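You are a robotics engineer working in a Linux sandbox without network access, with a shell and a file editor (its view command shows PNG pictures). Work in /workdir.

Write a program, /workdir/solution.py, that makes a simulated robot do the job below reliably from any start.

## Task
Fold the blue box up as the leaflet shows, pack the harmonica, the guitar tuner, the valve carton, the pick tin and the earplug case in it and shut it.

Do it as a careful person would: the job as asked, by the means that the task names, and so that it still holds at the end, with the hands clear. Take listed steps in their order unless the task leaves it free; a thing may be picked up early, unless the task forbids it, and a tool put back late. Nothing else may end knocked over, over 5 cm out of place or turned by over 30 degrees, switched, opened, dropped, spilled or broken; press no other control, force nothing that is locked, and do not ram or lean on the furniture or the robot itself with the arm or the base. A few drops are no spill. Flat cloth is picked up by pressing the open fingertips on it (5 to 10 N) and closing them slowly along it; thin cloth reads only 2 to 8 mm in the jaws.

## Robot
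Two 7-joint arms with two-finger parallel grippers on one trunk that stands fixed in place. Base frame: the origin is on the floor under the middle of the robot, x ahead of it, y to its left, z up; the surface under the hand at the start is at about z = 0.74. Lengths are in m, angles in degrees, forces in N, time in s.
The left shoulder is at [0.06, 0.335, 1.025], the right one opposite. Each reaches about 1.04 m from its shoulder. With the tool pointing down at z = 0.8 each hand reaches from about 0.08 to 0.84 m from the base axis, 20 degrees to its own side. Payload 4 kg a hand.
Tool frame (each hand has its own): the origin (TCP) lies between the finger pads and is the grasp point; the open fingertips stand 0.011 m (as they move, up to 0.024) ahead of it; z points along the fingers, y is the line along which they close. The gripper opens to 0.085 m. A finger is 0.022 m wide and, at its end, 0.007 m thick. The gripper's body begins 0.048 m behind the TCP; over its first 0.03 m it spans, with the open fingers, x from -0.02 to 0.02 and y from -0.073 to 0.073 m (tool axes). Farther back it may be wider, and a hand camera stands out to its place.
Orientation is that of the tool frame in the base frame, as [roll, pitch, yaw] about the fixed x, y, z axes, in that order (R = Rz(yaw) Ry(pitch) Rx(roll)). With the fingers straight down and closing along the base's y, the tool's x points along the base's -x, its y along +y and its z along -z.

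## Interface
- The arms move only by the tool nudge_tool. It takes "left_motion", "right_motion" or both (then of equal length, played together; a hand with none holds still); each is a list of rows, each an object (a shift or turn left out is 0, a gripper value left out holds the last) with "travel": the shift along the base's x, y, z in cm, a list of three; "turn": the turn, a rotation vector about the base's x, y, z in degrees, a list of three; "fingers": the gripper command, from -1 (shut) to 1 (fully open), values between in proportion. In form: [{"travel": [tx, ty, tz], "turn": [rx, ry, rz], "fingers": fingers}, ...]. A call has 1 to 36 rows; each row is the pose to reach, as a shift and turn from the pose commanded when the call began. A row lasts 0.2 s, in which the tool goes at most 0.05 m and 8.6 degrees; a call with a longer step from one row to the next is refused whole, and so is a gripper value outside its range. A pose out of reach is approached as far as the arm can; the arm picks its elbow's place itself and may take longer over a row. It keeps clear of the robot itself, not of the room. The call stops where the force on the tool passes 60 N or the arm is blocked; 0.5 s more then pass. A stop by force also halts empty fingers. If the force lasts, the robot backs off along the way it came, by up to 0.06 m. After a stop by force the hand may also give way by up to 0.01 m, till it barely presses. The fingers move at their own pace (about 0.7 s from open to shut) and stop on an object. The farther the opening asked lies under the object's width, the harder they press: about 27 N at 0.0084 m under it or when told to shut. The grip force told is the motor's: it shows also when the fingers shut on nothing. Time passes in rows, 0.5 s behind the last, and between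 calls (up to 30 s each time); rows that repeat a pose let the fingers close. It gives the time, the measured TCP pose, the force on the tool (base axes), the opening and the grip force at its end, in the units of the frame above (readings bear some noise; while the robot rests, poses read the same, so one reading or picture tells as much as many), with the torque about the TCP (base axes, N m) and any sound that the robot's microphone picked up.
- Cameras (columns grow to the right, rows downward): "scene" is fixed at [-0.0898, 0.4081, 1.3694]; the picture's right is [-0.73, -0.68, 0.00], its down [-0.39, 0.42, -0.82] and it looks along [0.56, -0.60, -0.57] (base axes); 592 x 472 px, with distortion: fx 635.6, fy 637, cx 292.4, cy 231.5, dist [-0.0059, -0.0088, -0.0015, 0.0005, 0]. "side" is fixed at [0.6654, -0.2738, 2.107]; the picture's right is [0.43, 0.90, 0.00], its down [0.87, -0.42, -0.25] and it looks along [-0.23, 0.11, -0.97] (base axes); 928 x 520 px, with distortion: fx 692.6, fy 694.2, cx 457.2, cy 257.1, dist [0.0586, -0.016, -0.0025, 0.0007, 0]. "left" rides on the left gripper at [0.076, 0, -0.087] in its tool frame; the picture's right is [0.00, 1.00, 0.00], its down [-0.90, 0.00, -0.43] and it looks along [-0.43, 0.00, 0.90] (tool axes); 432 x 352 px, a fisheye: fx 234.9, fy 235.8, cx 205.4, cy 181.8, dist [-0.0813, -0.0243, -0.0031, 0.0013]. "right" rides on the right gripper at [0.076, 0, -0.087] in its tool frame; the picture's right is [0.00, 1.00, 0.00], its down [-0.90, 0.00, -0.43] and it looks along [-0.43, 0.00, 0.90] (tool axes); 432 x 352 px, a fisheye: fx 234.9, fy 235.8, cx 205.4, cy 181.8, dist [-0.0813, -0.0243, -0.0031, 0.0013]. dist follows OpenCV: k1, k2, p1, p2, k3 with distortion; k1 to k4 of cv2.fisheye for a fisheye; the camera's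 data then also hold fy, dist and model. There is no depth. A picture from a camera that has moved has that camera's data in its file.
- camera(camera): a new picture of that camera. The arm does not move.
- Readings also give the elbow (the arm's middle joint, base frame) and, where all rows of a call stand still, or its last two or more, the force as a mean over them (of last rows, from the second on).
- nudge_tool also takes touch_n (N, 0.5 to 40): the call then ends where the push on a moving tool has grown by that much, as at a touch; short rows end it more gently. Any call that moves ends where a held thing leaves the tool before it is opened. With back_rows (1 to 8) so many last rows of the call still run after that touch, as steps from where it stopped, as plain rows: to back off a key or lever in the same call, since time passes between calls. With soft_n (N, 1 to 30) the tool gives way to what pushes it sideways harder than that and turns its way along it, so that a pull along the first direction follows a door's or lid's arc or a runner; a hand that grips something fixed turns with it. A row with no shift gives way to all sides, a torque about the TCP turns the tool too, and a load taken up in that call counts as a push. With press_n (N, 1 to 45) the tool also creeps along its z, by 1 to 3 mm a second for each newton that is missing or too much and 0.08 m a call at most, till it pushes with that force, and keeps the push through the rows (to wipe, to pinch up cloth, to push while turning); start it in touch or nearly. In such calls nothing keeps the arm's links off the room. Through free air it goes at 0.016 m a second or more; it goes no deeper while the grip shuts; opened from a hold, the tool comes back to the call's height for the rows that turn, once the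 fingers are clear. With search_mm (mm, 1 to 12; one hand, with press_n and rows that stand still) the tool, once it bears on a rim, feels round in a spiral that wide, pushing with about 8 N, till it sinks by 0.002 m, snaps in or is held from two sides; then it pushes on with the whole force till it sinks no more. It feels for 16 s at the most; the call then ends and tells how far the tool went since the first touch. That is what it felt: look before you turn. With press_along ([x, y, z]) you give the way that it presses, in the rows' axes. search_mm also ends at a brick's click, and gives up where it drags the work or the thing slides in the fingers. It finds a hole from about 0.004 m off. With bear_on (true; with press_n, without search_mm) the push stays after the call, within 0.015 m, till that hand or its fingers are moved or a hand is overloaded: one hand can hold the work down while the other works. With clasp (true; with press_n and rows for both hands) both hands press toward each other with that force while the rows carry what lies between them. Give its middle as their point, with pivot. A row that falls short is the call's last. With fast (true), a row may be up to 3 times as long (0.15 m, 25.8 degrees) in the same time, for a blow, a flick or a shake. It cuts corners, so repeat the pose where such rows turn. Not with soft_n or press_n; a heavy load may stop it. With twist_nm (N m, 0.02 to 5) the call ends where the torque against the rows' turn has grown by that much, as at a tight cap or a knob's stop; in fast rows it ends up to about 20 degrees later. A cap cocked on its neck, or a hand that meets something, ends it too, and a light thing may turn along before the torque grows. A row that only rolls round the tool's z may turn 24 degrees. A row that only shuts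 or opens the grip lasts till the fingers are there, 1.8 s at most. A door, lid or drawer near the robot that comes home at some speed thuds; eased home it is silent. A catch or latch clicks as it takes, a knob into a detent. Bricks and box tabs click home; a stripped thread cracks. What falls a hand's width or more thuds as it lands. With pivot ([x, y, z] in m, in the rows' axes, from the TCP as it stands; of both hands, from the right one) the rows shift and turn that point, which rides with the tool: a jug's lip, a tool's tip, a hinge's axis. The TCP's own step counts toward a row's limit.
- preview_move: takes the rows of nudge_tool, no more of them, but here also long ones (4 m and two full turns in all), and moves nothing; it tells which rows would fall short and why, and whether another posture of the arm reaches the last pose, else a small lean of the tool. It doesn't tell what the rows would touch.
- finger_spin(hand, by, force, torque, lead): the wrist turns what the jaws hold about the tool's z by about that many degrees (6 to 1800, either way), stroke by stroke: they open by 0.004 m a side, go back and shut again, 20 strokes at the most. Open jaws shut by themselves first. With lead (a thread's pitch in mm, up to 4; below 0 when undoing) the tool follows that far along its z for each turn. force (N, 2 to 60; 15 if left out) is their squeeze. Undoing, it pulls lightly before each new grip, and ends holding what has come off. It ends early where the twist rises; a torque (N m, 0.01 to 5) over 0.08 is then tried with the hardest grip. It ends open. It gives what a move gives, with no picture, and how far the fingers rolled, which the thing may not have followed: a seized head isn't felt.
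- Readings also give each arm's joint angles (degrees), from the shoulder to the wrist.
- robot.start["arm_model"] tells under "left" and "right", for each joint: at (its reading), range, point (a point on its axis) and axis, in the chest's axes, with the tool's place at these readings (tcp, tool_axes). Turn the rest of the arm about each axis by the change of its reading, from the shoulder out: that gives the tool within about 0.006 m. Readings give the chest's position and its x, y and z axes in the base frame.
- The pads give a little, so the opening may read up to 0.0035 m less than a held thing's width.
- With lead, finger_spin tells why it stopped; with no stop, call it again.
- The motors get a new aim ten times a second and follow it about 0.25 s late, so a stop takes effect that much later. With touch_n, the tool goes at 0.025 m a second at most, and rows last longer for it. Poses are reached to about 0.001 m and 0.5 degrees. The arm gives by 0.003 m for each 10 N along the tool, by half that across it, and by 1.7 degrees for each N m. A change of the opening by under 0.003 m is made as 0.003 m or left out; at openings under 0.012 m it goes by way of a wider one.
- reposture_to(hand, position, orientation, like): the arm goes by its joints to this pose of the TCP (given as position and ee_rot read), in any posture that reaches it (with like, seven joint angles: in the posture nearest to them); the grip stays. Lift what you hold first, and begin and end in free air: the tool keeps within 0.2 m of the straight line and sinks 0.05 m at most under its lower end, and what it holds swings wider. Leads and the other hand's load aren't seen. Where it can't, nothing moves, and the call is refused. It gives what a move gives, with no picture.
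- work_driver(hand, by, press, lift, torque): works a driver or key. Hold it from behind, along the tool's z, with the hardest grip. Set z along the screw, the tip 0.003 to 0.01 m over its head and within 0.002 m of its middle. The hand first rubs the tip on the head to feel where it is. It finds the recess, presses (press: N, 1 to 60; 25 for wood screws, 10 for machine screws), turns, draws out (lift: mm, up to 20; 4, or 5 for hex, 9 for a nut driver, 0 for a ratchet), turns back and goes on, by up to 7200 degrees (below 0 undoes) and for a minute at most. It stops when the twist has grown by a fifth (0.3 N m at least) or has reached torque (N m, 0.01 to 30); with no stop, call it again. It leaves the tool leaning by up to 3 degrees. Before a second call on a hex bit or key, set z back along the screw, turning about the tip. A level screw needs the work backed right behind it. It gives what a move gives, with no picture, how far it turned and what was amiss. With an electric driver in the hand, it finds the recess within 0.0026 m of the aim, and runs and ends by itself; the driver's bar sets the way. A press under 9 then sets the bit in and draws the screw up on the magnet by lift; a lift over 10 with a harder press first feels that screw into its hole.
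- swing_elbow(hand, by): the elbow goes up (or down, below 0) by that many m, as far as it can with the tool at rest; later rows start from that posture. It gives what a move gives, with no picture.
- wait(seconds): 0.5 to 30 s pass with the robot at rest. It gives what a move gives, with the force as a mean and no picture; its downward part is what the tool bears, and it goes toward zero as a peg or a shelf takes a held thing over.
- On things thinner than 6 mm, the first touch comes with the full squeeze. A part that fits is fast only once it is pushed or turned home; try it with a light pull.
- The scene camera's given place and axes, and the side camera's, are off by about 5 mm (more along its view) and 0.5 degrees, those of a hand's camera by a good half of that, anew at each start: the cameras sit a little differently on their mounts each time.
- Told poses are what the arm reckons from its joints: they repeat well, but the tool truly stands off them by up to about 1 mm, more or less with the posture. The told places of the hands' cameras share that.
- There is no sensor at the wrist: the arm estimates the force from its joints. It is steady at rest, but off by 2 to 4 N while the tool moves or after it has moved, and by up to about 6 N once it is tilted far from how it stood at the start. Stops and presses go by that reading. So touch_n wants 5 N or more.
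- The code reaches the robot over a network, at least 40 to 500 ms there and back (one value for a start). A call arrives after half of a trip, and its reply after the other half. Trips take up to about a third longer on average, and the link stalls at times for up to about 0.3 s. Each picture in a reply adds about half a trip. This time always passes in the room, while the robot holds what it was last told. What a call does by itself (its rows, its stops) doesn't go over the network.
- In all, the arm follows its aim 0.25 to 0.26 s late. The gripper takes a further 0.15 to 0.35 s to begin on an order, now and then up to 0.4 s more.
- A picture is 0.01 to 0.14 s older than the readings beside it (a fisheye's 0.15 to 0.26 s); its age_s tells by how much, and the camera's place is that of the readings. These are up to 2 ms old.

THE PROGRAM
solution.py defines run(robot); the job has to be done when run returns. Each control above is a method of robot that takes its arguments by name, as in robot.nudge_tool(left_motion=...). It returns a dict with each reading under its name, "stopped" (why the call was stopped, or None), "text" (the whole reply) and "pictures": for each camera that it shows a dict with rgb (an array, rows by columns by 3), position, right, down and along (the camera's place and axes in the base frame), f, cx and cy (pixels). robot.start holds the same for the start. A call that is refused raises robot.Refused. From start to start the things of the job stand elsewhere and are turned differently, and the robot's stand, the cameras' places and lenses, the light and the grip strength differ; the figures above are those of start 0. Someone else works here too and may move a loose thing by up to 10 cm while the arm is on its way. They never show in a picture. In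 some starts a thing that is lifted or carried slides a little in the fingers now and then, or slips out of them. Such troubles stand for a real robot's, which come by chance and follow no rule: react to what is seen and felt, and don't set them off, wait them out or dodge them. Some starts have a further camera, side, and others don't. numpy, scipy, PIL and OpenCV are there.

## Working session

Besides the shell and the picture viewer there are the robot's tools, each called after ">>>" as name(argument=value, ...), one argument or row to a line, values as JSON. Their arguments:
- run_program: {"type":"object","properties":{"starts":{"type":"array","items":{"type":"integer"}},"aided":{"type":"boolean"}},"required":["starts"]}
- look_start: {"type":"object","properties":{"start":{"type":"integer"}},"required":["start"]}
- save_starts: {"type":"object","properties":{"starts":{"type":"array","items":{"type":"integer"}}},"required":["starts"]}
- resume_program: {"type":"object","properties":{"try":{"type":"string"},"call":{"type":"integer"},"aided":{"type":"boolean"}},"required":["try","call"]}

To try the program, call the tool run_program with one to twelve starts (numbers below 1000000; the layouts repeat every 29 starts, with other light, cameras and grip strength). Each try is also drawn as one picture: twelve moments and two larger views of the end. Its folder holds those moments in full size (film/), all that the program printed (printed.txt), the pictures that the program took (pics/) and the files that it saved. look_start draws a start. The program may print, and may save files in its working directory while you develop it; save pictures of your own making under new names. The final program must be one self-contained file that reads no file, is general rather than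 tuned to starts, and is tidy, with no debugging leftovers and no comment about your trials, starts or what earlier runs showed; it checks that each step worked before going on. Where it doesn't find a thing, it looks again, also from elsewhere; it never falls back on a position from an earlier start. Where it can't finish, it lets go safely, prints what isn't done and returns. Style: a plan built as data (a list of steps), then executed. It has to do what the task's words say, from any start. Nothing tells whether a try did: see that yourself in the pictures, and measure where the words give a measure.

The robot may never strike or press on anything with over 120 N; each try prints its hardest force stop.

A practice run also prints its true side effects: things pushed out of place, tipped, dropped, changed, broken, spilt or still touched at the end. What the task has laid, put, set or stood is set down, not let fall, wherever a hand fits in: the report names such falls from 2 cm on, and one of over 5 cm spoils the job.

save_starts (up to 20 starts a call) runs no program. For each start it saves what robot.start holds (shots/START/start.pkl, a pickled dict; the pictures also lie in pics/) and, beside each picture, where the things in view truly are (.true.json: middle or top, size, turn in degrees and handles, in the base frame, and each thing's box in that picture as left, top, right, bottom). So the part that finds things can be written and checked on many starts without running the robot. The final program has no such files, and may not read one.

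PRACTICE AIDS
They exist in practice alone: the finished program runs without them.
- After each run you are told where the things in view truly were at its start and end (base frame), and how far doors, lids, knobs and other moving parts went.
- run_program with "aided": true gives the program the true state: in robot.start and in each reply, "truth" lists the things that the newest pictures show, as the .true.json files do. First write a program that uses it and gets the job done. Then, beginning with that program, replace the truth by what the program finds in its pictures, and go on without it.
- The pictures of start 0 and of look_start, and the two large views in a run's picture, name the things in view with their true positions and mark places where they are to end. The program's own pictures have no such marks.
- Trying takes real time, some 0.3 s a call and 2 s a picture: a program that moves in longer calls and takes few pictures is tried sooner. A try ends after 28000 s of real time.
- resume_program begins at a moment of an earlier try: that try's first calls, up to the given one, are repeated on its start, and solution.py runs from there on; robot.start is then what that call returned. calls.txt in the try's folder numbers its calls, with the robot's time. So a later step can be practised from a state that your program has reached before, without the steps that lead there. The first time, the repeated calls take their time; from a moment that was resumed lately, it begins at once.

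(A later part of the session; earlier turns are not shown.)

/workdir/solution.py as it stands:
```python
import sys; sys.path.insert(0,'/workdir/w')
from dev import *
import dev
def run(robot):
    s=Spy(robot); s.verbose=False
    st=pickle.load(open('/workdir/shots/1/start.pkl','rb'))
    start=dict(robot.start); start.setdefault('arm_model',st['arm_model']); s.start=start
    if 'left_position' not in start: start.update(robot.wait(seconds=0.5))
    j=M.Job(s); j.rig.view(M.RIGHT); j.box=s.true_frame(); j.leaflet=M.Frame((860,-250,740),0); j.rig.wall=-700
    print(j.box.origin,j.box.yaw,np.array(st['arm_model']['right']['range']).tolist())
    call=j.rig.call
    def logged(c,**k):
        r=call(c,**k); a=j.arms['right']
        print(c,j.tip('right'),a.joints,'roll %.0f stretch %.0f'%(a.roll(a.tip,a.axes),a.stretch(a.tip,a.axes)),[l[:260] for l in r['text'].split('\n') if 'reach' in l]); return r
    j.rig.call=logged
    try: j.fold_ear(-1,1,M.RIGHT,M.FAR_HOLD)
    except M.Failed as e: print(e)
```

```bash
cd /workdir; cp w/sol_083.py solution.py; cat w/m1_rig.py
```

```text
"""Folds a roll-end mailer box from its flat blank, packs five things in it and shuts it.

Lengths are in mm and angles in degrees. The box frame has its origin on the table under
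the middle of the box's floor, x toward the near side wall, y toward the lid and z up.
"""
import copy

import cv2
import numpy as np
from scipy.spatial.transform import Rotation

LEFT, RIGHT = "left", "right"
HANDS = (LEFT, RIGHT)
OTHER = {LEFT: RIGHT, RIGHT: LEFT}
X, Y, Z = np.eye(3)


class Failed(Exception):
    """A step could not be done."""


def vec(*values):
    return np.array(values, float)


def unit(v):
    return np.asarray(v, float) / np.linalg.norm(v)


def sin(degrees):
    return np.sin(np.radians(degrees))


def cos(degrees):
    return np.cos(np.radians(degrees))


def wrap(degrees, period=360.0):
    return (degrees + period / 2) % period - period / 2


def turn(axis, degrees):
    return Rotation.from_rotvec(unit(axis) * np.radians(degrees)).as_matrix()


def rotvec(matrix):
    return Rotation.from_matrix(matrix).as_rotvec(degrees=True)


def from_rotvec(degrees):
    return Rotation.from_rotvec(degrees, degrees=True).as_matrix()


def upright(x_axis, lean=(0, 0)):
    """Tool axes for fingers that point down, the wrist leaning by the given (x, y) degrees."""
    x_axis = unit(x_axis)
    axes = np.column_stack([x_axis, np.cross(-Z, x_axis), -Z])
    return from_rotvec(np.cross(Z, vec(lean[0], lean[1], 0))) @ axes


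def heading_and_lean(axes):
    """The inverse of upright."""
    up = -axes[:, 2]
    lean = up[:2] / max(np.linalg.norm(up[:2]), 1e-9) * np.degrees(np.arccos(np.clip(up[2], -1, 1)))
    x_axis = from_rotvec(-np.cross(Z, vec(*lean, 0))) @ axes[:, 0]
    return np.degrees(np.arctan2(x_axis[1], x_axis[0])), lean


class Frame:
    """A place and heading on the table."""

    def __init__(self, origin, yaw):
        self.origin, self.yaw, self.axes = vec(*origin), float(yaw), turn(Z, yaw)

    def world(self, points):
        return np.asarray(points, float) @ self.axes.T + self.origin

    def local(self, points):
        return (np.asarray(points, float) - self.origin) @ self.axes

    def moved(self, shift, yaw=0.0):
        return Frame(self.world(vec(shift[0], shift[1], 0)), self.yaw + yaw)


# ---------------------------------------------------------------------------- the robot

FULL_OPENING = 85.0
FINGER_HALF_WIDTH = 11.0
FINGER_THICKNESS = 7.0
TIP_TO_WRIST = 333.0
CAMERA_FROM_TIP = vec(76, 0, -111)
# The wrist's least and greatest distance from its shoulder, its least distance from the other upper arm, its most roll.
EASY_REACH = (256.0, 708.0, 155.0, 165.0)
FULL_REACH = (249.0, 725.0, 135.0, 180.0)
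ELBOW_ROOM = 110.0  # from the wall
SHOULDER_ROOM = 165.0  # from the other hand's camera
JOINT_GIVE = vec(1.07, 1.07, 1.07, 1.07, 1.5, 1.5, 1.5)  # mrad for each N m
SLACK_ROLL = {LEFT: -15.0, RIGHT: 18.0}  # the tool's heading, against the arm's, with the last joint centred


def tip_ahead(opening):
    """How far the fingertips stand ahead of the TCP."""
    return np.sqrt(57.5 ** 2 - (opening / 2 - 5.6) ** 2) - 33.0


class Arm:
    """One arm's commanded pose, last readings and kinematics, in the base frame."""

    def __init__(self, name, start):
        self.name = name
        self.model, self.chest = start["arm_model"][name], vec(*start["chest position"])
        self.shoulder = (self.chest + self.model["point"][1]) * 1000
        self.other_upper_arm = self.shoulder * (1, -1, 1) + X * 70
        self.read(start)
        self.aim_tcp, self.aim_axes, self.aim_opening = self.tcp, self.axes, min(self.opening, FULL_OPENING)

    def read(self, reply):
        self.tcp = vec(*reply[self.name + "_position"]) * 1000
        self.axes = Rotation.from_euler("xyz", reply[self.name + "_ee_rot"], degrees=True).as_matrix()
        self.force = vec(*reply[self.name + "_force"])
        self.opening = reply[self.name + "_grip_width"] * 1000
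        self.joints = vec(*reply[self.name + "_joint angles"])
        self.elbow = vec(*reply[self.name + "_elbow"]) * 1000

    @property
    def tip(self):
        return self.tcp + self.axes[:, 2] * tip_ahead(self.opening)

    @property
    def aim_tip(self):
        return self.aim_tcp + self.aim_axes[:, 2] * tip_ahead(self.aim_opening)

    def finger_balls(self):
        """Balls (x, y, z, radius) that cover the fingers."""
        half, ahead = self.opening / 2, tip_ahead(self.opening)
        links = ((half + 3, ahead - 6, 14), (half + 5, ahead - 22, 17), (half + 14, ahead - 42, 21),
                 (half / 2 + 36, -35, 22), (half / 4 + 50, -54, 20), (25, -55, 32))
        return [vec(*self.tcp + self.axes @ (0, side * y, z), radius) for side in (1, -1) for y, z, radius in links]

    def balls(self):
        """Balls that cover the arm from the fingertips to the elbow."""
        body = ((0, -90, 58), (76, -100, 40), (0, -145, 65), (0, -200, 75), (0, -255, 80))
        forearm = np.linspace(self.tip - self.axes[:, 2] * TIP_TO_WRIST, self.elbow, 7)
        return (self.finger_balls() + [vec(*self.tcp + self.axes @ (x, 0, z), radius) for x, z, radius in body]
                + [vec(*point, 85) for point in forearm])

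    def chain(self, joints):
        """At these joint angles: the elbow's place, and how each joint shifts (in m) and turns the tool."""
        points, axes = np.vstack([self.model["point"], self.model["tcp"]]), np.array(self.model["axis"], float)
        for k, angle in enumerate(joints - self.model["at"]):
            spin = turn(axes[k], angle)
            points[k + 1:] = points[k] + (points[k + 1:] - points[k]) @ spin.T
            axes[k + 1:] = axes[k + 1:] @ spin.T
        return (self.chest + points[3]) * 1000, np.cross(axes, points[-1] - points[:-1]), axes

    def give(self, force):
        """How far the fingertip yields to a force on it, in the arm's present posture."""
        levers, along = self.chain(self.joints)[1], self.axes[:, 2]
        return levers.T @ (JOINT_GIVE * (levers @ force)) + 0.11 * force + 0.2 * along * (along @ force)

    def elbow_path(self, rows):
        """Where the elbow will be after each row, since the arm turns its joints no more than it must."""
        joints, tcp, axes, path = self.joints, self.aim_tcp, self.aim_axes, []
        for new_tcp, new_axes, _ in rows:
            change = np.concatenate([(new_tcp - tcp) / 1000, np.radians(rotvec(new_axes @ axes.T))])
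            joints = joints + np.degrees(change @ np.linalg.pinv(np.hstack(self.chain(joints)[1:]), 0.02))
            tcp, axes = new_tcp, new_axes
            path.append(self.chain(joints)[0])

    def elbow_out(self):
        """How far the elbow stands to the right of the upright plane through shoulder and wrist."""
        out = self.tip - self.axes[:, 2] * TIP_TO_WRIST - self.shoulder
        return (self.elbow - self.shoulder) @ unit(np.cross(out, Z))

    def is_twisted(self):
        """Whether the posture has drifted so far that some joint may soon meet its stop."""
        return abs(self.joints[2]) > 75 or abs(self.joints[4]) > 80 or self.joints[5] < 0

    def stretch(self, tips, axes):
        """The distance from the shoulder to the wrist."""
        return np.linalg.norm(tips - axes[:, 2] * TIP_TO_WRIST - self.shoulder, axis=-1)

    def overreach(self, tips, axes, reach=EASY_REACH):
        """By how much the wrist would be out of its bounds, at the worst of the points."""
        stretches = self.stretch(tips, axes)
        gaps = np.linalg.norm((tips - axes[:, 2] * TIP_TO_WRIST - self.other_upper_arm)[..., :2], axis=-1)
        return np.max(np.abs(stretches - np.clip(stretches, *reach[:2])) + np.maximum(reach[2] - gaps, 0))

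    def slack_heading(self, tip, axes):
        out = tip - axes[:, 2] * TIP_TO_WRIST - self.shoulder
        return np.degrees(np.arctan2(out[1], out[0])) + SLACK_ROLL[self.name]

    def roll(self, tip, axes):
        """About how far the last joint stands off the middle of its range."""
        return wrap(heading_and_lean(axes)[0] - self.slack_heading(tip, axes))

    def within_reach(self, tips, axes, about=None, reach=EASY_REACH):
        """The given tool axes, rolled and tilted (about an axis, if given) no more than the wrist needs there."""
        middle = np.atleast_2d(tips).mean(axis=0)
        roll = self.roll(middle, axes)
        axes = turn(Z, np.clip(roll, -reach[3], reach[3]) - roll) @ axes
        if not self.overreach(tips, axes, reach):
            return axes
        about = np.cross(Z, middle - self.shoulder) if about is None else about
        return min((turn(about, sign * angle) @ axes for angle in range(0, 41) for sign in (1, -1)),
                   key=lambda option: self.overreach(tips, option, reach))

    def viewpoint(self, target, x_axis, height):
        """The pose from which the hand's camera sees the target clear of the fingers, from that far above."""
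        about = np.cross(Z, target - self.shoulder)
        for angle in range(0, -61, -2):
            axes = turn(about, angle) @ upright(x_axis)
            tip = target + axes @ (vec(0.2 * height, 0, -height) - CAMERA_FROM_TIP)
            if self.stretch(tip, axes) < EASY_REACH[1] - 15:
                break
        return tip, self.within_reach(tip, axes)

    def halfway(self, first, second):
        """The pose between two others by which the last joint keeps off its stop."""
        lean = (heading_and_lean(first[1])[1] + heading_and_lean(second[1])[1]) / 2
        a, b = (self.slack_heading(*pose) + self.roll(*pose) for pose in (first, second))
        tip, middle = (first[0] + second[0]) / 2, (a + b) / 2
        return tip, self.within_reach(tip, upright(vec(cos(middle), sin(middle), 0), lean))


class Rig:
    """Moves the fingertips along paths. A waypoint is (tip, tool axes, opening); None keeps a value."""

    def __init__(self, robot):
        self.robot = robot
        self.arms = {name: Arm(name, robot.start) for name in HANDS}
        self.mounts = {name: np.zeros(7) for name in HANDS}
        self.wood_hues = {name: vec(*WOOD_HUE) for name in HANDS}
        self.sounds = []
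        right = self.arms[RIGHT]
        self.wall = min(right.elbow[1] - 25, right.shoulder[1] - 90) - ELBOW_ROOM  # a safe y, until it is seen

    def call(self, control, **arguments):
        try:
            reply = getattr(self.robot, control)(**arguments)
        except self.robot.Refused as refusal:
            raise Failed(f"{control} was refused: {refusal}") from refusal
        if LEFT + "_position" in reply:
            for arm in self.arms.values():
                arm.read(reply)
        self.sounds += [line for line in reply["text"].splitlines() if line.startswith("heard")]
        return reply

    def wait(self, seconds):
        self.call("wait", seconds=seconds)

    def view(self, hand):
        """A picture from that hand's camera, once the arm has come to rest."""
        self.wait(0.5)
        picture = self.call("camera", camera=hand)["pictures"][hand]
        blockers = self.arms[hand].finger_balls() + self.arms[OTHER[hand]].balls()
        return View(picture, self.mounts[hand], self.wood_hues[hand], blockers)

    def reposture(self, hand, tip, axes, like):
        arm = self.arms[hand]
        tcp = tip - axes[:, 2] * tip_ahead(arm.aim_opening)
        self.call("reposture_to", hand=hand, position=(tcp / 1000).tolist(), like=list(like),
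                  orientation=Rotation.from_matrix(axes).as_euler("xyz", degrees=True).tolist())
        arm.aim_tcp, arm.aim_axes = arm.tcp, arm.axes

    def rows(self, hand, path, step):
        arm = self.arms[hand]
        tcp, axes, opening = arm.aim_tcp, arm.aim_axes, arm.aim_opening
        rows = []
        for waypoint in path:
            tip, new_axes, new_opening = (list(waypoint) + [None, None])[:3]
            opening = opening if new_opening is None else new_opening
            ahead = tip_ahead(opening)
            start = tcp + axes[:, 2] * ahead
            tip = start if tip is None else tip
            new_axes = arm.within_reach(tip, axes if new_axes is None else new_axes, reach=FULL_REACH)
            spin = rotvec(new_axes @ axes.T)
            length = np.linalg.norm(tip - start) + np.radians(np.linalg.norm(spin)) * ahead
            count = max(1, int(np.ceil(max(length / step, np.linalg.norm(spin) / 8.0))))
            for part in np.arange(1, count + 1) / count:
                row_axes = from_rotvec(spin * part) @ axes
                rows.append((start + (tip - start) * part - row_axes[:, 2] * ahead, row_axes, opening))
            tcp, axes = rows[-1][:2]
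        return rows

    def rows_clear_of_wall(self, rows):
        """Swings the right elbow up if these rows would bring it near the wall. Returns how many to play next."""
        arm = self.arms[RIGHT]

        def too_near():
            return np.flatnonzero(arm.elbow_path(rows)[:, 1] < self.wall + ELBOW_ROOM)
        near = too_near()
        if len(near) and arm.elbow_out() > 40:
            self.call("swing_elbow", hand=RIGHT, by=0.2)
            near = too_near()
        return max(near[0], 2) if len(near) else len(rows)

    def move(self, paths, step=45.0, **options):
        """Plays the hands' paths together. Returns why the motion stopped early, or None."""
        rows = {hand: self.rows(hand, path, step) for hand, path in paths.items()}
        count, first = max(map(len, rows.values())), 0
        while first < count:
            parts = {hand: [r[min(k, len(r) - 1)] for k in range(first, min(first + 36, count))]
                     for hand, r in rows.items()}
            length = self.rows_clear_of_wall(parts[RIGHT]) if RIGHT in parts else 36
            parts, first = {hand: part[:length] for hand, part in parts.items()}, first + length
            motions = {hand + "_motion": [self.row(self.arms[hand], *row) for row in part]
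                       for hand, part in parts.items()}
            reply = self.call("nudge_tool", **motions, **options)
            stopped = reply["stopped"] or ("out of reach" if "out of reach" in reply["text"] else None)
            for hand, part in parts.items():
                arm = self.arms[hand]
                arm.aim_tcp, arm.aim_axes, arm.aim_opening = part[-1]
            if stopped:
                for hand, arm in self.arms.items():
                    if reply["stopped"] or hand + " hand out of reach" in reply["text"]:
                        arm.aim_tcp, arm.aim_axes = arm.tcp, arm.axes
                return stopped
        return None

    @staticmethod
    def row(arm, tcp, axes, opening):
        return {"travel": ((tcp - arm.aim_tcp) / 10).tolist(),
                "turn": rotvec(axes @ arm.aim_axes.T).tolist(),
                "fingers": float(np.clip(2 * opening / FULL_OPENING - 1, -1, 1))}
```

```bash
cd /workdir; cat w/m4_job.py w/m5_fold.py
```

```text
# ---------------------------------------------------------------------------- points on the folding box

LID = 153.2


def toward(angle):
    """The direction in which the back wall or the lid points when it has risen by that angle."""
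    return Y * cos(angle) + Z * sin(angle)


def forward(angle):
    """The same for the front wall."""
    return Z * sin(angle) - Y * cos(angle)


def on_lid(back, lid, radius, off=0.0):
    """A point off the lid's middle plane, for given angles of the back wall and the lid."""
    return vec(0, 81.6, BOARD / 2) + 53.2 * toward(back) + radius * toward(back + lid) + off * toward(back + lid - 90)


def on_flap(back, lid, flap, radius):
    """A point on the tuck flap's outer face."""
    total = back + lid + flap
    return on_lid(back, lid, LID) + radius * toward(total) + BOARD / 2 * toward(total - 90)


def on_inner_wall(roll, radius):
    """A point on the inner wall's outer face, with the front wall upright and the roll turned in by that angle."""
    return (vec(0, -81.6, 53 + BOARD / 2) + 6.8 * forward(90 + roll / 2) + radius * forward(90 + roll)
            + BOARD / 2 * forward(roll))


def tip_drop(axes):
    """How far the closed fingers' lowest corner lies under the middle of their tip."""
    return FINGER_HALF_WIDTH * abs(axes[2, 0]) + 4.0 * abs(axes[2, 1])


def corner_offset(axes, out):
    """From the closed fingers' lower edge that faces against `out` to the middle of their tip."""
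    return out * FINGER_HALF_WIDTH * abs(axes[:, 0] @ out) + Z * tip_drop(axes)


def corner_pose(point, axes, out):
    """The pose that has that edge of the fingers at the point."""
    return point + corner_offset(axes, out), axes


def jaws(outer, inner):
    """The waypoint that has the two fingertips at these points of the box's middle plane."""
    across = inner - outer
    return (outer + inner) / 2, upright(-X, (0, -np.degrees(np.arctan2(across[2], across[1])))), np.linalg.norm(across)


# ---------------------------------------------------------------------------- moving about the box

SAFE_HEIGHT = 110.0
OVER_LID = 265.0
HOME = {LEFT: (vec(460, 200, 1040), upright(-Y), (-15, 28, -45, 82, 20, 76, 60)),
        RIGHT: (vec(460, -230, 1040), upright(Y), (-20, 28, -50, 85, 22, 76, 60))}
LOOKOUT = {LEFT: (vec(10, -210, 200), upright(-X, (0, -25))), RIGHT: (vec(10, 70, 220), upright(-X))}
RIGHT_ASIDE = vec(10, 270, 250), upright(-X)
HELD_BY_ROLL = dict.fromkeys(("front wall", "wall top", "inner wall", "near side", "far side", "near front ear",
                              "far front ear"), 89.5)


class Bench:
    """The two hands, working in the box frame, and what is known of the box."""

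    def __init__(self, robot):
        self.rig = Rig(robot)
        self.arms = self.rig.arms
        self.box = Frame((0, 0, TABLE), 0)
        self.angles = {}
        self.views = []

    def tip(self, hand):
        return self.box.local(self.arms[hand].tip)

    def aim(self, hand):
        return self.box.local(self.arms[hand].aim_tip)

    def axes(self, hand):
        return self.box.axes.T @ self.arms[hand].aim_axes

    def force(self, hand):
        return self.arms[hand].force @ self.box.axes

    def give(self, hand, force):
        return self.arms[hand].give(self.box.axes @ force) @ self.box.axes

    def angle(self, crease):
        return self.angles.get(crease, 0.0)

    def reachable(self, hand, tips, axes, about=None):
        about = None if about is None else self.box.axes @ about
        return self.box.axes.T @ self.arms[hand].within_reach(self.box.world(tips), self.box.axes @ axes, about)

    def attempt(self, paths, step=45.0, **options):
        """Plays paths given in the box frame. Returns why the motion stopped early, or None."""
        def placed(tip, axes=None, opening=None):
            return (None if tip is None else self.box.world(tip),
                    None if axes is None else self.box.axes @ axes, opening)
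        return self.rig.move({hand: [placed(*w) for w in path] for hand, path in paths.items()}, step, **options)

    def go(self, hand, path, step=45.0):
        stopped = self.attempt({hand: path}, step)
        if stopped:
            raise Failed(f"the {hand} hand was stopped: {stopped}")

    def over(self, hand, tip, axes, opening=0.0, height=SAFE_HEIGHT):
        """A path that rises, crosses above the box and comes down to the given pose."""
        poses = []
        for spot, tool in ((self.tip(hand), self.axes(hand)), (tip, axes)):
            spot = vec(spot[0], spot[1], max(spot[2], height))
            poses.append((spot, self.reachable(hand, spot, tool)))
        middle, tool = self.arms[hand].halfway(*((self.box.world(s), self.box.axes @ t) for s, t in poses))
        ease_off = [(self.tip(hand),)] * 2 if np.linalg.norm(self.tip(hand) - self.aim(hand)) > 4 else []
        return ease_off + [poses[0], (self.box.local(middle), self.box.axes.T @ tool, opening), poses[1], (tip, axes)]

    def hover(self, hand, tip, axes, opening=0.0, height=SAFE_HEIGHT):
        self.go(hand, self.over(hand, tip, self.reachable(hand, tip, axes), opening, height))

    # -- looking

    def view_of(self, hand, target, x_axis, height, opening=0.0):
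        tip, axes = self.arms[hand].viewpoint(self.box.world(target), self.box.axes @ x_axis, height)
        self.hover(hand, self.box.local(tip), self.box.axes.T @ axes, opening)
        return self.rig.view(hand)

    def go_home(self, hand):
        self.attempt({hand: [(vec(*self.tip(hand)[:2], HOME[hand][0][2] - TABLE),)]})
        self.rig.reposture(hand, *HOME[hand])

    def stand_back(self):
        """Lets go and takes both hands off the box, to where their cameras see all of it."""
        for hand, arm in self.arms.items():
            if arm.opening > arm.aim_opening + 1.5:
                self.attempt({hand: [(self.tip(hand), None, min(arm.opening + 30, FULL_OPENING))] * 4})
        for hand, arm in self.arms.items():
            tip, axes = LOOKOUT[hand]
            height = 160 if self.angle("back wall") > 10 else SAFE_HEIGHT
            if hand == RIGHT and self.angle("back wall") > 10:
                tip, height = vec(*tip[:2], OVER_LID), OVER_LID
            for _ in range(3):
                stopped = self.attempt({hand: self.over(hand, tip, self.reachable(hand, tip, axes), 0.0, height)})
                if arm.is_twisted():
                    self.go_home(hand)
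                elif not stopped:
                    break

    def inspect(self, watched, implied):
        """Measures the box's place and all its folds anew.

        The watched creases may stand at any angle. The implied ones have their given angles if the step has worked.
        """
        hoped = {**self.angles, **implied, **{name: np.mean(bounds) for name, bounds in watched.items()}}
        guesses = [hoped, self.angles] if implied else [hoped]
        held = HELD_BY_ROLL if self.angle("front wall") > 80 and self.angle("wall top") > 70 else {}
        for _ in range(3):
            self.stand_back()
            self.views = [self.rig.view(hand) for hand in HANDS]
            box, fits = self.box, []
            for blurs in (FINE, COARSE, COARSE):
                if len(fits) == 2:
                    box = search_box(self.views, fits[0][2], self.box.yaw + np.arange(-40, 41, 4))
                angles = {**scan_creases(self.views, box, guesses, watched), **held}
                free = [name for name in angles if name not in held]
                box, angles = fit_box(self.views, box, angles, free, blurs=blurs)
                fits.append((max(view.outline_error(box, angles) for view in self.views), box, angles))
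                again = scan_creases(self.views, box, [angles], watched)
                if fits[-1][0] < 0.16 and all(abs(again[name] - angles[name]) < 12 for name in watched):
                    break
            error, box, angles = min(fits, key=lambda fit: fit[0])
            if error < 0.3:
                self.box, self.angles = box, angles
                return
        raise Failed("the pictures do not show the box as expected")

    # -- pressing

    def above_floor(self, hand, spot, lean):
        axes = self.reachable(hand, vec(*spot, BOARD), upright(-X, lean))
        self.go(hand, self.over(hand, vec(*spot, BOARD + 8 + tip_drop(axes)), axes))

    def bear(self, hand, force):
        """Presses the fingertips down on the card under them."""
        idle, tip = self.force(hand)[2], self.aim(hand)
        tip[2] = BOARD + tip_drop(self.axes(hand))
        give = self.give(hand, Z)
        force = min(force, 29.0 / np.linalg.norm(give))
        self.go(hand, [(tip,), (tip - give * force,)], step=6)
        if self.force(hand)[2] - idle < 0.6 * force:
            raise Failed("nothing bears the hand")

    def take_places(self, worker, pose, spot, lean, force=40.0):
        """Brings the worker to its pose and has the other hand hold the card down at the spot."""
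        for hand in (RIGHT, LEFT):
            if hand == worker:
                self.go(hand, self.over(hand, *pose))
            else:
                self.above_floor(hand, spot, lean)
        self.bear(OTHER[worker], force)

    def push_through(self, hand, points, axes, out, step):
        self.go(hand, [corner_pose(point, axes, out) for point in points], step)

    def press_edge(self, hand, edge, out, force):
        """Sets the fingertip on the table right by a panel's cut edge and pushes against that edge hard enough.

        The fingertip sticks to the table, and slides up to the edge only as its weight is slowly taken off.
        Returns how far the aim then lies from the edge, and the force that the idle arm reads.
        """
        spot = edge + corner_offset(self.axes(hand), out)
        self.go(hand, [(spot + out * 7 + Z * 3,)], step=15)
        idle = self.force(hand)
        down, inward = -self.give(hand, Z), -self.give(hand, out)
        approach = [spot + out * 2.5 + Z * 1.5] * 2 + [spot + out * 1.5 + down * 7] * 2
        push = [spot - out * 2 + inward * force + down * weight for weight in (7, 5.5, 4, 3, 2, 2)]
        self.go(hand, [(point,) for point in approach + push], step=4)
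        for _ in range(4):
            missing = force - (self.force(hand) - idle) @ out
            if missing < 2.0:
                break
            self.go(hand, [(self.aim(hand) + (inward - out * 0.2) * missing,)], step=5)
        return self.aim(hand) - down * 2 - spot, idle


# ---------------------------------------------------------------------------- folding

# crease: the middle of the crease on the table, the way its panel lies, the panel's length, the pushing tool's heading
FLAPS = {"near side": (vec(96.6, 0, 0), X, 53.0, X), "far side": (vec(-96.6, 0, 0), -X, 53.0, X),
         "near wing": (vec(92, 226, 0), X, 44.5, -X), "far wing": (vec(-92, 226, 0), -X, 44.5, -X),
         "flap": (vec(0, 288, 0), Y, 44.5, Y)}
# The pictures that calibrate a camera: the y looked at, the tool's heading and the camera's height.
SURVEY = {RIGHT: ((0, Y, 260), (70, X, 330), (200, -Y, 330), (70, -X, 330)),
          LEFT: ((-60, X, 330), (-80, Y, 240), (-120, -Y, 300), (-60, -X, 330))}
EASY_PLACE = vec(470, -150)
FRONT_TOOL = upright(Y, (0, -2))
FRONT_HOLD = (0, 30), (0, 25)


class Folder(Bench):
    def __init__(self, robot):
        super().__init__(robot)
        self.obstacles = self.leaflet = None

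    def survey(self):
        """Finds the blank, calibrates both hand cameras on it and maps the table around it."""
        for hand, pose in HOME.items():
            self.rig.reposture(hand, *pose)
        glances = []
        for spot in ((500, -250), (420, -120), (600, -300), (400, -330)):
            glances.append(self.view_of(RIGHT, vec(*spot, 0), Y, 400))
            box = fit_box(glances, search_box(glances, {}, range(0, 360, 6)), {})[0]
            if glances[-1].outline_error(box, {}) < 0.25:
                break
        else:
            raise Failed("the blank is not in sight")
        self.box = box
        seen = {}
        for hand in (RIGHT, LEFT):
            seen[hand] = [self.view_of(hand, vec(0, y, 0), heading, height) for y, heading, height in SURVEY[hand]]
            self.rig.wood_hues[hand][:] = wood_hue(seen[hand], self.box)
            if hand == RIGHT:
                self.hover(RIGHT, *RIGHT_ASIDE)
        views = seen[RIGHT] + seen[LEFT]
        self.box = fit_box(views, self.box, {}, mounts=list(self.rig.mounts.values()), blurs=(4, 2, 1, 1, 0.5, 0.5))[0]
        self.obstacles = map_table(glances + views, self.box)
        self.leaflet = find_leaflet(self.obstacles)
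        self.rig.wall = table_end(self.obstacles, self.box)

    def roomy_place(self, zones, reaches):
        """Where the zones lie on bare table and the hands reach their poses (hand, tip, lean) with ease."""
        poses = [(self.arms[hand], vec(*tip), upright(X, lean)) for hand, tip, lean in reaches]

        def strain(frame):
            short = [arm.overreach(frame.world(tip), frame.axes @ axes) / 9 for arm, tip, axes in poses]
            return np.sum(np.square([*(frame.origin[:2] - EASY_PLACE) / 70, (frame.yaw - 182) / 6, *short]))
        return best_place(self.obstacles, zones, strain, self.box)

    def slide(self, zones, reaches):
        """Takes the box by its near side and slides it to where the hands have room."""
        goal = self.roomy_place(zones, reaches)
        shift, yaw = self.box.local(goal.origin), wrap(goal.yaw - self.box.yaw)
        if np.linalg.norm(shift) < 5 and abs(yaw) < 1.5:
            return
        grip = vec(96.6, 0, 24)
        parts = np.linspace(0, 1, 3 + int(abs(yaw) / 3))
        tips = [turn(Z, yaw * part) @ grip + shift * part for part in parts]
        axes = self.reachable(RIGHT, tips, upright(-Y), about=X)
        self.go(RIGHT, self.over(RIGHT, grip, axes, opening=44.0))
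        self.go(RIGHT, [(None, None, 0.0)] * 4)
        self.go(RIGHT, [(tip, turn(Z, yaw * part) @ axes) for tip, part in zip(tips, parts)], step=10)
        self.box = goal
        self.go(RIGHT, [(None, None, 24.0)] * 3)

    def set_crease(self, hand, crease, axes):
        """Lifts a flat panel a little by friction on its cut edge, so that the finger can then get under that edge.

        The holding hand leans against the push. As far as it yields, the card has moved with it.
        """
        hinge, out, length, _ = FLAPS[crease]
        holder, held = OTHER[hand], self.tip(OTHER[hand])

        def press(force):
            self.box = self.box.moved(self.tip(holder) - held)
            return self.press_edge(hand, hinge + out * length, out, force)
        self.go(holder, [(self.aim(holder) + self.give(holder, out * 8),)])
        for _ in range(4):
            strain, idle = press(16.0)
            arc = [hinge + length * (out * cos(a) + Z * sin(a)) + strain for a in (8, 16, 24, 32)]
            self.push_through(hand, arc, axes, out, 9)
            lifted = (self.force(hand) - idle) @ out > 4.0
            self.go(hand, [(self.tip(hand) + out * 18,)])
            if lifted:
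                break
        return press(8.0)[0]

    def fold_panel(self, crease, hand, hold, angle, seconds):
        """Folds a panel up from the table to the angle and keeps it there, for the crease to take it."""
        hinge, out, length, heading = FLAPS[crease]
        camera = self.box.world(hinge + out * length + heading * CAMERA_FROM_TIP[0])
        if np.linalg.norm((camera - self.arms[OTHER[hand]].shoulder)[:2]) < SHOULDER_ROOM:
            heading = -heading
        stroke = [hinge + out * (length + 22), hinge + Z * length, hinge - out * 30]
        axes, start = self.reachable(hand, stroke, upright(heading, out[:2] * 2), about=out), self.angle(crease)
        self.take_places(hand, corner_pose(hinge + out * (length + 7) + Z * 8, axes, out), *hold)
        strain = self.set_crease(hand, crease, axes) if start < 18 else -3 * out
        lift = [hinge + length * (out * cos(a) + Z * (sin(a) - sin(10))) + strain * np.interp(a, (25, 60), (1, 0.4))
                for a in (15, 22, 30, 40, 50, 60) if a > min(start - 12, 55)]
        over = [hinge + Z * BOARD / 2 + (length - 12) * (out * cos(a) + Z * sin(a))
                + (BOARD / 2 - 3.5) * (out * sin(a) - Z * cos(a)) for a in np.linspace(90, angle, 6)]
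        self.push_through(hand, lift, axes, out, 7)
        self.push_through(hand, over, axes, out, 10)
        self.rig.wait(seconds)
        self.push_through(hand, over[-2::-2] + [hinge + out * 20 + Z * (length + 10)], axes, out, 20)

    def fold_ear(self, sx, sy, hand, hold):
        """Swings an ear of a standing side wall inward.

        At first only the fingertip may touch it, low down: else the wall leans in and the ear digs into the floor.
        """
        hinge, angle, swing = vec(96.6 * sx, 78.2 * sy, 0), 152, 50
        swung = self.box.axes @ upright(turn(Z, sx * sy * swing) @ X * -sx)
        least = max(abs(self.arms[hand].roll(self.box.world(hinge), swung)) + swing - EASY_REACH[3], 0)

        def pose(a, clear=0.0):
            along, normal = vec(-sx * sin(a), sy * cos(a), 0), vec(sx * cos(a), sy * sin(a), 0)
            facing = turn(Z, sx * sy * np.interp(a, (0, 50, 110), (least, swing, least))) @ X * sx
            point = hinge + along * np.interp(a, (50, 100), (47, 38)) + Z * np.interp(a, (50, 90), (9, 22))
            axes = upright(-facing, facing[:2] * np.interp(a, (50, 90), (7, 0)))
            axes = self.reachable(hand, point + normal * (12 + clear), axes)
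            half = FINGER_HALF_WIDTH * abs(axes[:, 0] @ normal) + FINGER_THICKNESS * abs(axes[:, 1] @ normal)
            return point + normal * (BOARD / 2 + half + clear), axes
        outside, axes = pose(0, 38)
        self.take_places(hand, (outside + Z * 38, axes), *hold)
        self.go(hand, [pose(0, 24)] + [pose(a) for a in np.linspace(0, angle, 16)], step=14)
        self.rig.wait(8)
        self.go(hand, [pose(a) for a in (130, 110, 90)] + [pose(90, 18), (pose(90, 18)[0] + Z * 55,)], step=25)

    def right_side(self, sx, hand, hold):
        """Pushes a side wall upright again, which folding its ears has bent outward."""
        points = [vec(x * sx, 0, 32) for x in (122, 104, 94, 108)]
        axes = self.reachable(hand, [points[0] + X * sx * 11, points[2]], upright(X), about=X)
        clear, near, pressed, eased = (corner_pose(point, axes, X * sx) for point in points)
        self.take_places(hand, clear, *hold)
        self.go(hand, [near])
        self.go(hand, [pressed] * 6 + [eased], step=6)

    def push_front(self, points, step):
        self.push_through(LEFT, [vec(0, y, z) for y, z in points], FRONT_TOOL, -Y, step)

    def crease_roll(self):
        """Folds the inner wall back over the flat front wall, so that it stays standing.

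        A firm push along the panel keeps the wall top flat: else the crease behind it would give way instead.
        """
        hinge, length = vec(0, -138.5, 0), 54.0
        self.take_places(LEFT, corner_pose(hinge - Y * (length + 7) + Z * 8, FRONT_TOOL, -Y), *FRONT_HOLD)
        if self.angle("inner wall") + self.angle("wall top") < 18:
            strain, _ = self.press_edge(LEFT, hinge - Y * length, -Y, 16.0)
            arc = [hinge + (length - min(a / 4, 6)) * forward(a) + strain for a in range(4, 49, 4)]
            self.push_through(LEFT, arc, FRONT_TOOL, -Y, 4.5)
            self.go(LEFT, [(self.tip(LEFT) - Y * 32,)], step=25)
        self.push_front([(-197.5, 2)], 25)
        self.push_front([(-185, 3), (-177, 15), (-169, 22), (-162, 25)], 8)
        self.push_front([(-153, 20), (-146, 12)], 6)
        for point in ((-137, 12), (-131, 22), (-126, 25), (-122, 19), (-120, 6)):
            self.push_front([point], 5)
        self.rig.wait(8)
        self.push_front([(-128, 18), (-138, 22), (-152, 20)], 12)

    def raise_front(self):
        """Folds the front wall up by its rolled edge."""
        hinge, length = vec(0, -81.6, 0), 58.5
        self.take_places(LEFT, corner_pose(hinge - Y * (length + 14) + Z * 8, FRONT_TOOL, -Y), *FRONT_HOLD)
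        strain, _ = self.press_edge(LEFT, hinge - Y * length, -Y, 11.0)
        for part in ((5, 12, 20), (30, 45), (60, 78)):
            arc = [hinge + np.interp(a, (0, 50), (length, 53)) * forward(a) - Z * np.interp(a, (55, 80), (0, 10))
                   + strain * np.interp(a, (20, 60, 80), (1, 0.3, 0)) for a in part]
            self.push_through(LEFT, arc, FRONT_TOOL, -Y, 6)
        self.rig.wait(6)
        self.push_front([(-140, 30)], 15)

    def roll_front(self):
        """Pinches the inner wall down over the ears, then presses the roll until its tabs click into the floor."""
        hinge, wide = vec(0, -81.6, BOARD / 2), FULL_OPENING * toward(45)
        start = hinge + 50 * forward(np.clip(self.angle("front wall") - 18, 8, 35))
        back = start + 35 * forward(45)
        self.take_places(LEFT, jaws(back, back + wide), *FRONT_HOLD)
        self.go(LEFT, [jaws(start, start + wide)], step=15)
        rising = [hinge + 38 * forward(a) for a in (45, 60, 75, 88)]
        self.go(LEFT, [jaws(outer, outer + wide) for outer in rising], step=10)
        for height, roll in ((40, 85), (40, 100), (38, 120), (32, 145), (26, 165)):
            self.go(LEFT, [jaws(vec(0, -82.5, height), on_inner_wall(roll, 32))], step=8)
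        self.go(LEFT, [(vec(0, -78, 24), upright(-X), 0.0)] * 4, step=8)
        self.rig.wait(6)
        self.go(RIGHT, [(self.tip(RIGHT) + Z * 90,), (vec(68, 0, 95), upright(Y, (0, 32))), (vec(68, -75, 80),)])
        ridge = self.tip(LEFT)[:2] + (70, 1.5)
        self.go(RIGHT, [(vec(*ridge, 72),), (vec(*ridge, 62),)], step=4)
        self.press_roll()
        self.go(RIGHT, [(self.tip(RIGHT) + Z * 20,), (vec(40, 40, 120),)])
        self.go(LEFT, [(self.tip(LEFT), None, FULL_OPENING)] * 4)

    def press_roll(self):
        """Presses the roll down with both hands until its tabs have clicked, and a while longer to flatten its top."""
        pushes, patience = ((RIGHT, vec(0, 1, 5.5), 46), (LEFT, vec(0, 0, 3), 22)), 10
        self.rig.sounds.clear()
        for _ in range(36):
            if self.tip(RIGHT)[1] < self.tip(LEFT)[1] - 8:
                raise Failed("the finger has slid off the roll")
            lower = {hand: [(self.aim(hand) - self.give(hand, push),)] for hand, push, limit in pushes
                     if self.force(hand)[2] < limit}
            if "click" in " ".join(self.rig.sounds):
                patience = min(patience, 4)
            if not lower:
                self.rig.wait(2)
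                patience -= 1
            if not patience or lower and self.attempt(lower, step=3):
                break

    def raise_back(self):
        """Takes the lid by its flap and swings it up, so that the back wall's crease is set."""
        def pose(back, flap, radius=20):
            return on_lid(back, 0, LID) + radius * toward(back + flap), upright(-X, (0, 90 - back - flap))
        start = self.angle("back wall")
        crease = on_lid(start, 0, LID) + Z * 18.4
        self.hover(RIGHT, crease + vec(0, 18, 80), upright(-X), opening=62.0)
        self.above_floor(LEFT, (-20, 35), (0, -42))
        self.bear(LEFT, 20)
        self.go(RIGHT, [(crease + Y * 18,)])
        self.go(RIGHT, [(crease + Y * (w / 2 - w / 7), None, w) for w in (50, 40, 30, 20, 10, 0, 0, 0)])
        rising = {a: pose(a, np.interp(a, (0, 45, 90), (90, 58, 42))) for a in (10, 20, 30, 45, 55, 65, 75, 82, 88)}
        self.go(RIGHT, [waypoint for a, waypoint in rising.items() if min(start, 44) < a <= 55], step=15)
        self.attempt({RIGHT: [waypoint for a, waypoint in rising.items() if a > 55]}, step=15)
        self.rig.wait(15)
        self.go(RIGHT, [pose(a, 46) for a in (75, 60, 45)], step=20)
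        self.go(RIGHT, [(None, None, 30.0)])
        self.go(RIGHT, [pose(45, 46, 70)])

    def tip_lid(self):
        """With the left hand against the front wall, the right one pushes the lid over until it is two thirds shut."""
        def behind_lid(back, lid, clear=0.0):
            lean = np.interp(back + lid, (40, 75), (20, 0))
            if back + lid < 90:
                spot = on_lid(back, lid, LID) + Y * BOARD / 2 - toward(90 - lean) * 22
            else:
                spot = on_lid(back, lid, LID - 22, BOARD / 2)
            return spot + toward(-lean) * (FINGER_HALF_WIDTH + clear), upright(Y, (0, lean))
        back, lid = self.angle("back wall"), self.angle("lid")
        self.go(LEFT, self.over(LEFT, vec(0, -108, 42), upright(-X, (0, -52))) + [(vec(0, -87.5, 42),)])
        self.go(RIGHT, self.over(RIGHT, *behind_lid(back, lid, 32), height=OVER_LID))
        rising = [behind_lid(angle, max(lid, 12)) for angle in (50, 60, 77, 90) if angle > back]
        self.go(RIGHT, rising + [behind_lid(90, angle) for angle in (20, 30, 45, 58) if angle > min(lid, 50)], step=12)

    def tuck_flap(self, lid):
        """With the right hand behind the back wall, the left bends the flap in and leads it behind the front wall."""
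        def before_flap(lid, flap, clear=0.0):
            return on_flap(89, lid, flap, 26) + toward(lid + flap - 1) * clear + vec(0, -4, 3), upright(-X, (0, -35))
        if lid < 62:
            self.tip_lid()
            self.go(LEFT, [(vec(0, -140, 55),), (vec(0, -140, 150),), before_flap(58, 46, 20)])
            self.go(LEFT, [before_flap(58, 46), before_flap(60, 62)], step=6)
        else:
            self.hover(LEFT, vec(0, -125, 90), upright(-X, (0, -35)))
        self.go(RIGHT, [(self.aim(RIGHT) + vec(0, 8, 14),)] + self.over(RIGHT, vec(0, 115, 42), upright(Y), height=130))
        self.go(RIGHT, [(vec(0, 91.5, 42),)], step=6)
        tuck = ((61, 75), (62, 90), (65, 104), (72, 106), (79, 103))
        self.go(LEFT, [before_flap(max(angle, lid), flap) for angle, flap in tuck], step=5)
        self.go(RIGHT, [(vec(0, 99, 42),), (vec(0, 99, 75),)], step=20)

    def shut(self):
        """Tucks the flap in and presses the lid home. The lid would spring open, so one hand always holds it."""
        lid = self.angle("back wall") + self.angle("lid") - 90
        if lid < 80:
            self.tuck_flap(lid)
        self.go(RIGHT, self.over(RIGHT, vec(0, 10, 82), upright(Y), height=95))
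        self.attempt({RIGHT: [(vec(0, 10, z),) for z in (78, 75, 72, 69)],
                      LEFT: [(self.aim(LEFT) - Y * back,) for back in (0, 0, 2, 4)]})
        self.go(LEFT, [(self.aim(LEFT) + vec(0, -30, 4),)], step=8)
        if self.attempt({RIGHT: [(vec(0, 8, 59),)]}, step=3, touch_n=18):
            raise Failed("the lid does not go down")
        self.go(RIGHT, [(vec(0, 7, 54.5),)], step=3)
        self.rig.wait(25)
        self.go(RIGHT, [(vec(0, 7, 62),), (vec(0, 7, 80),)], step=6)
```

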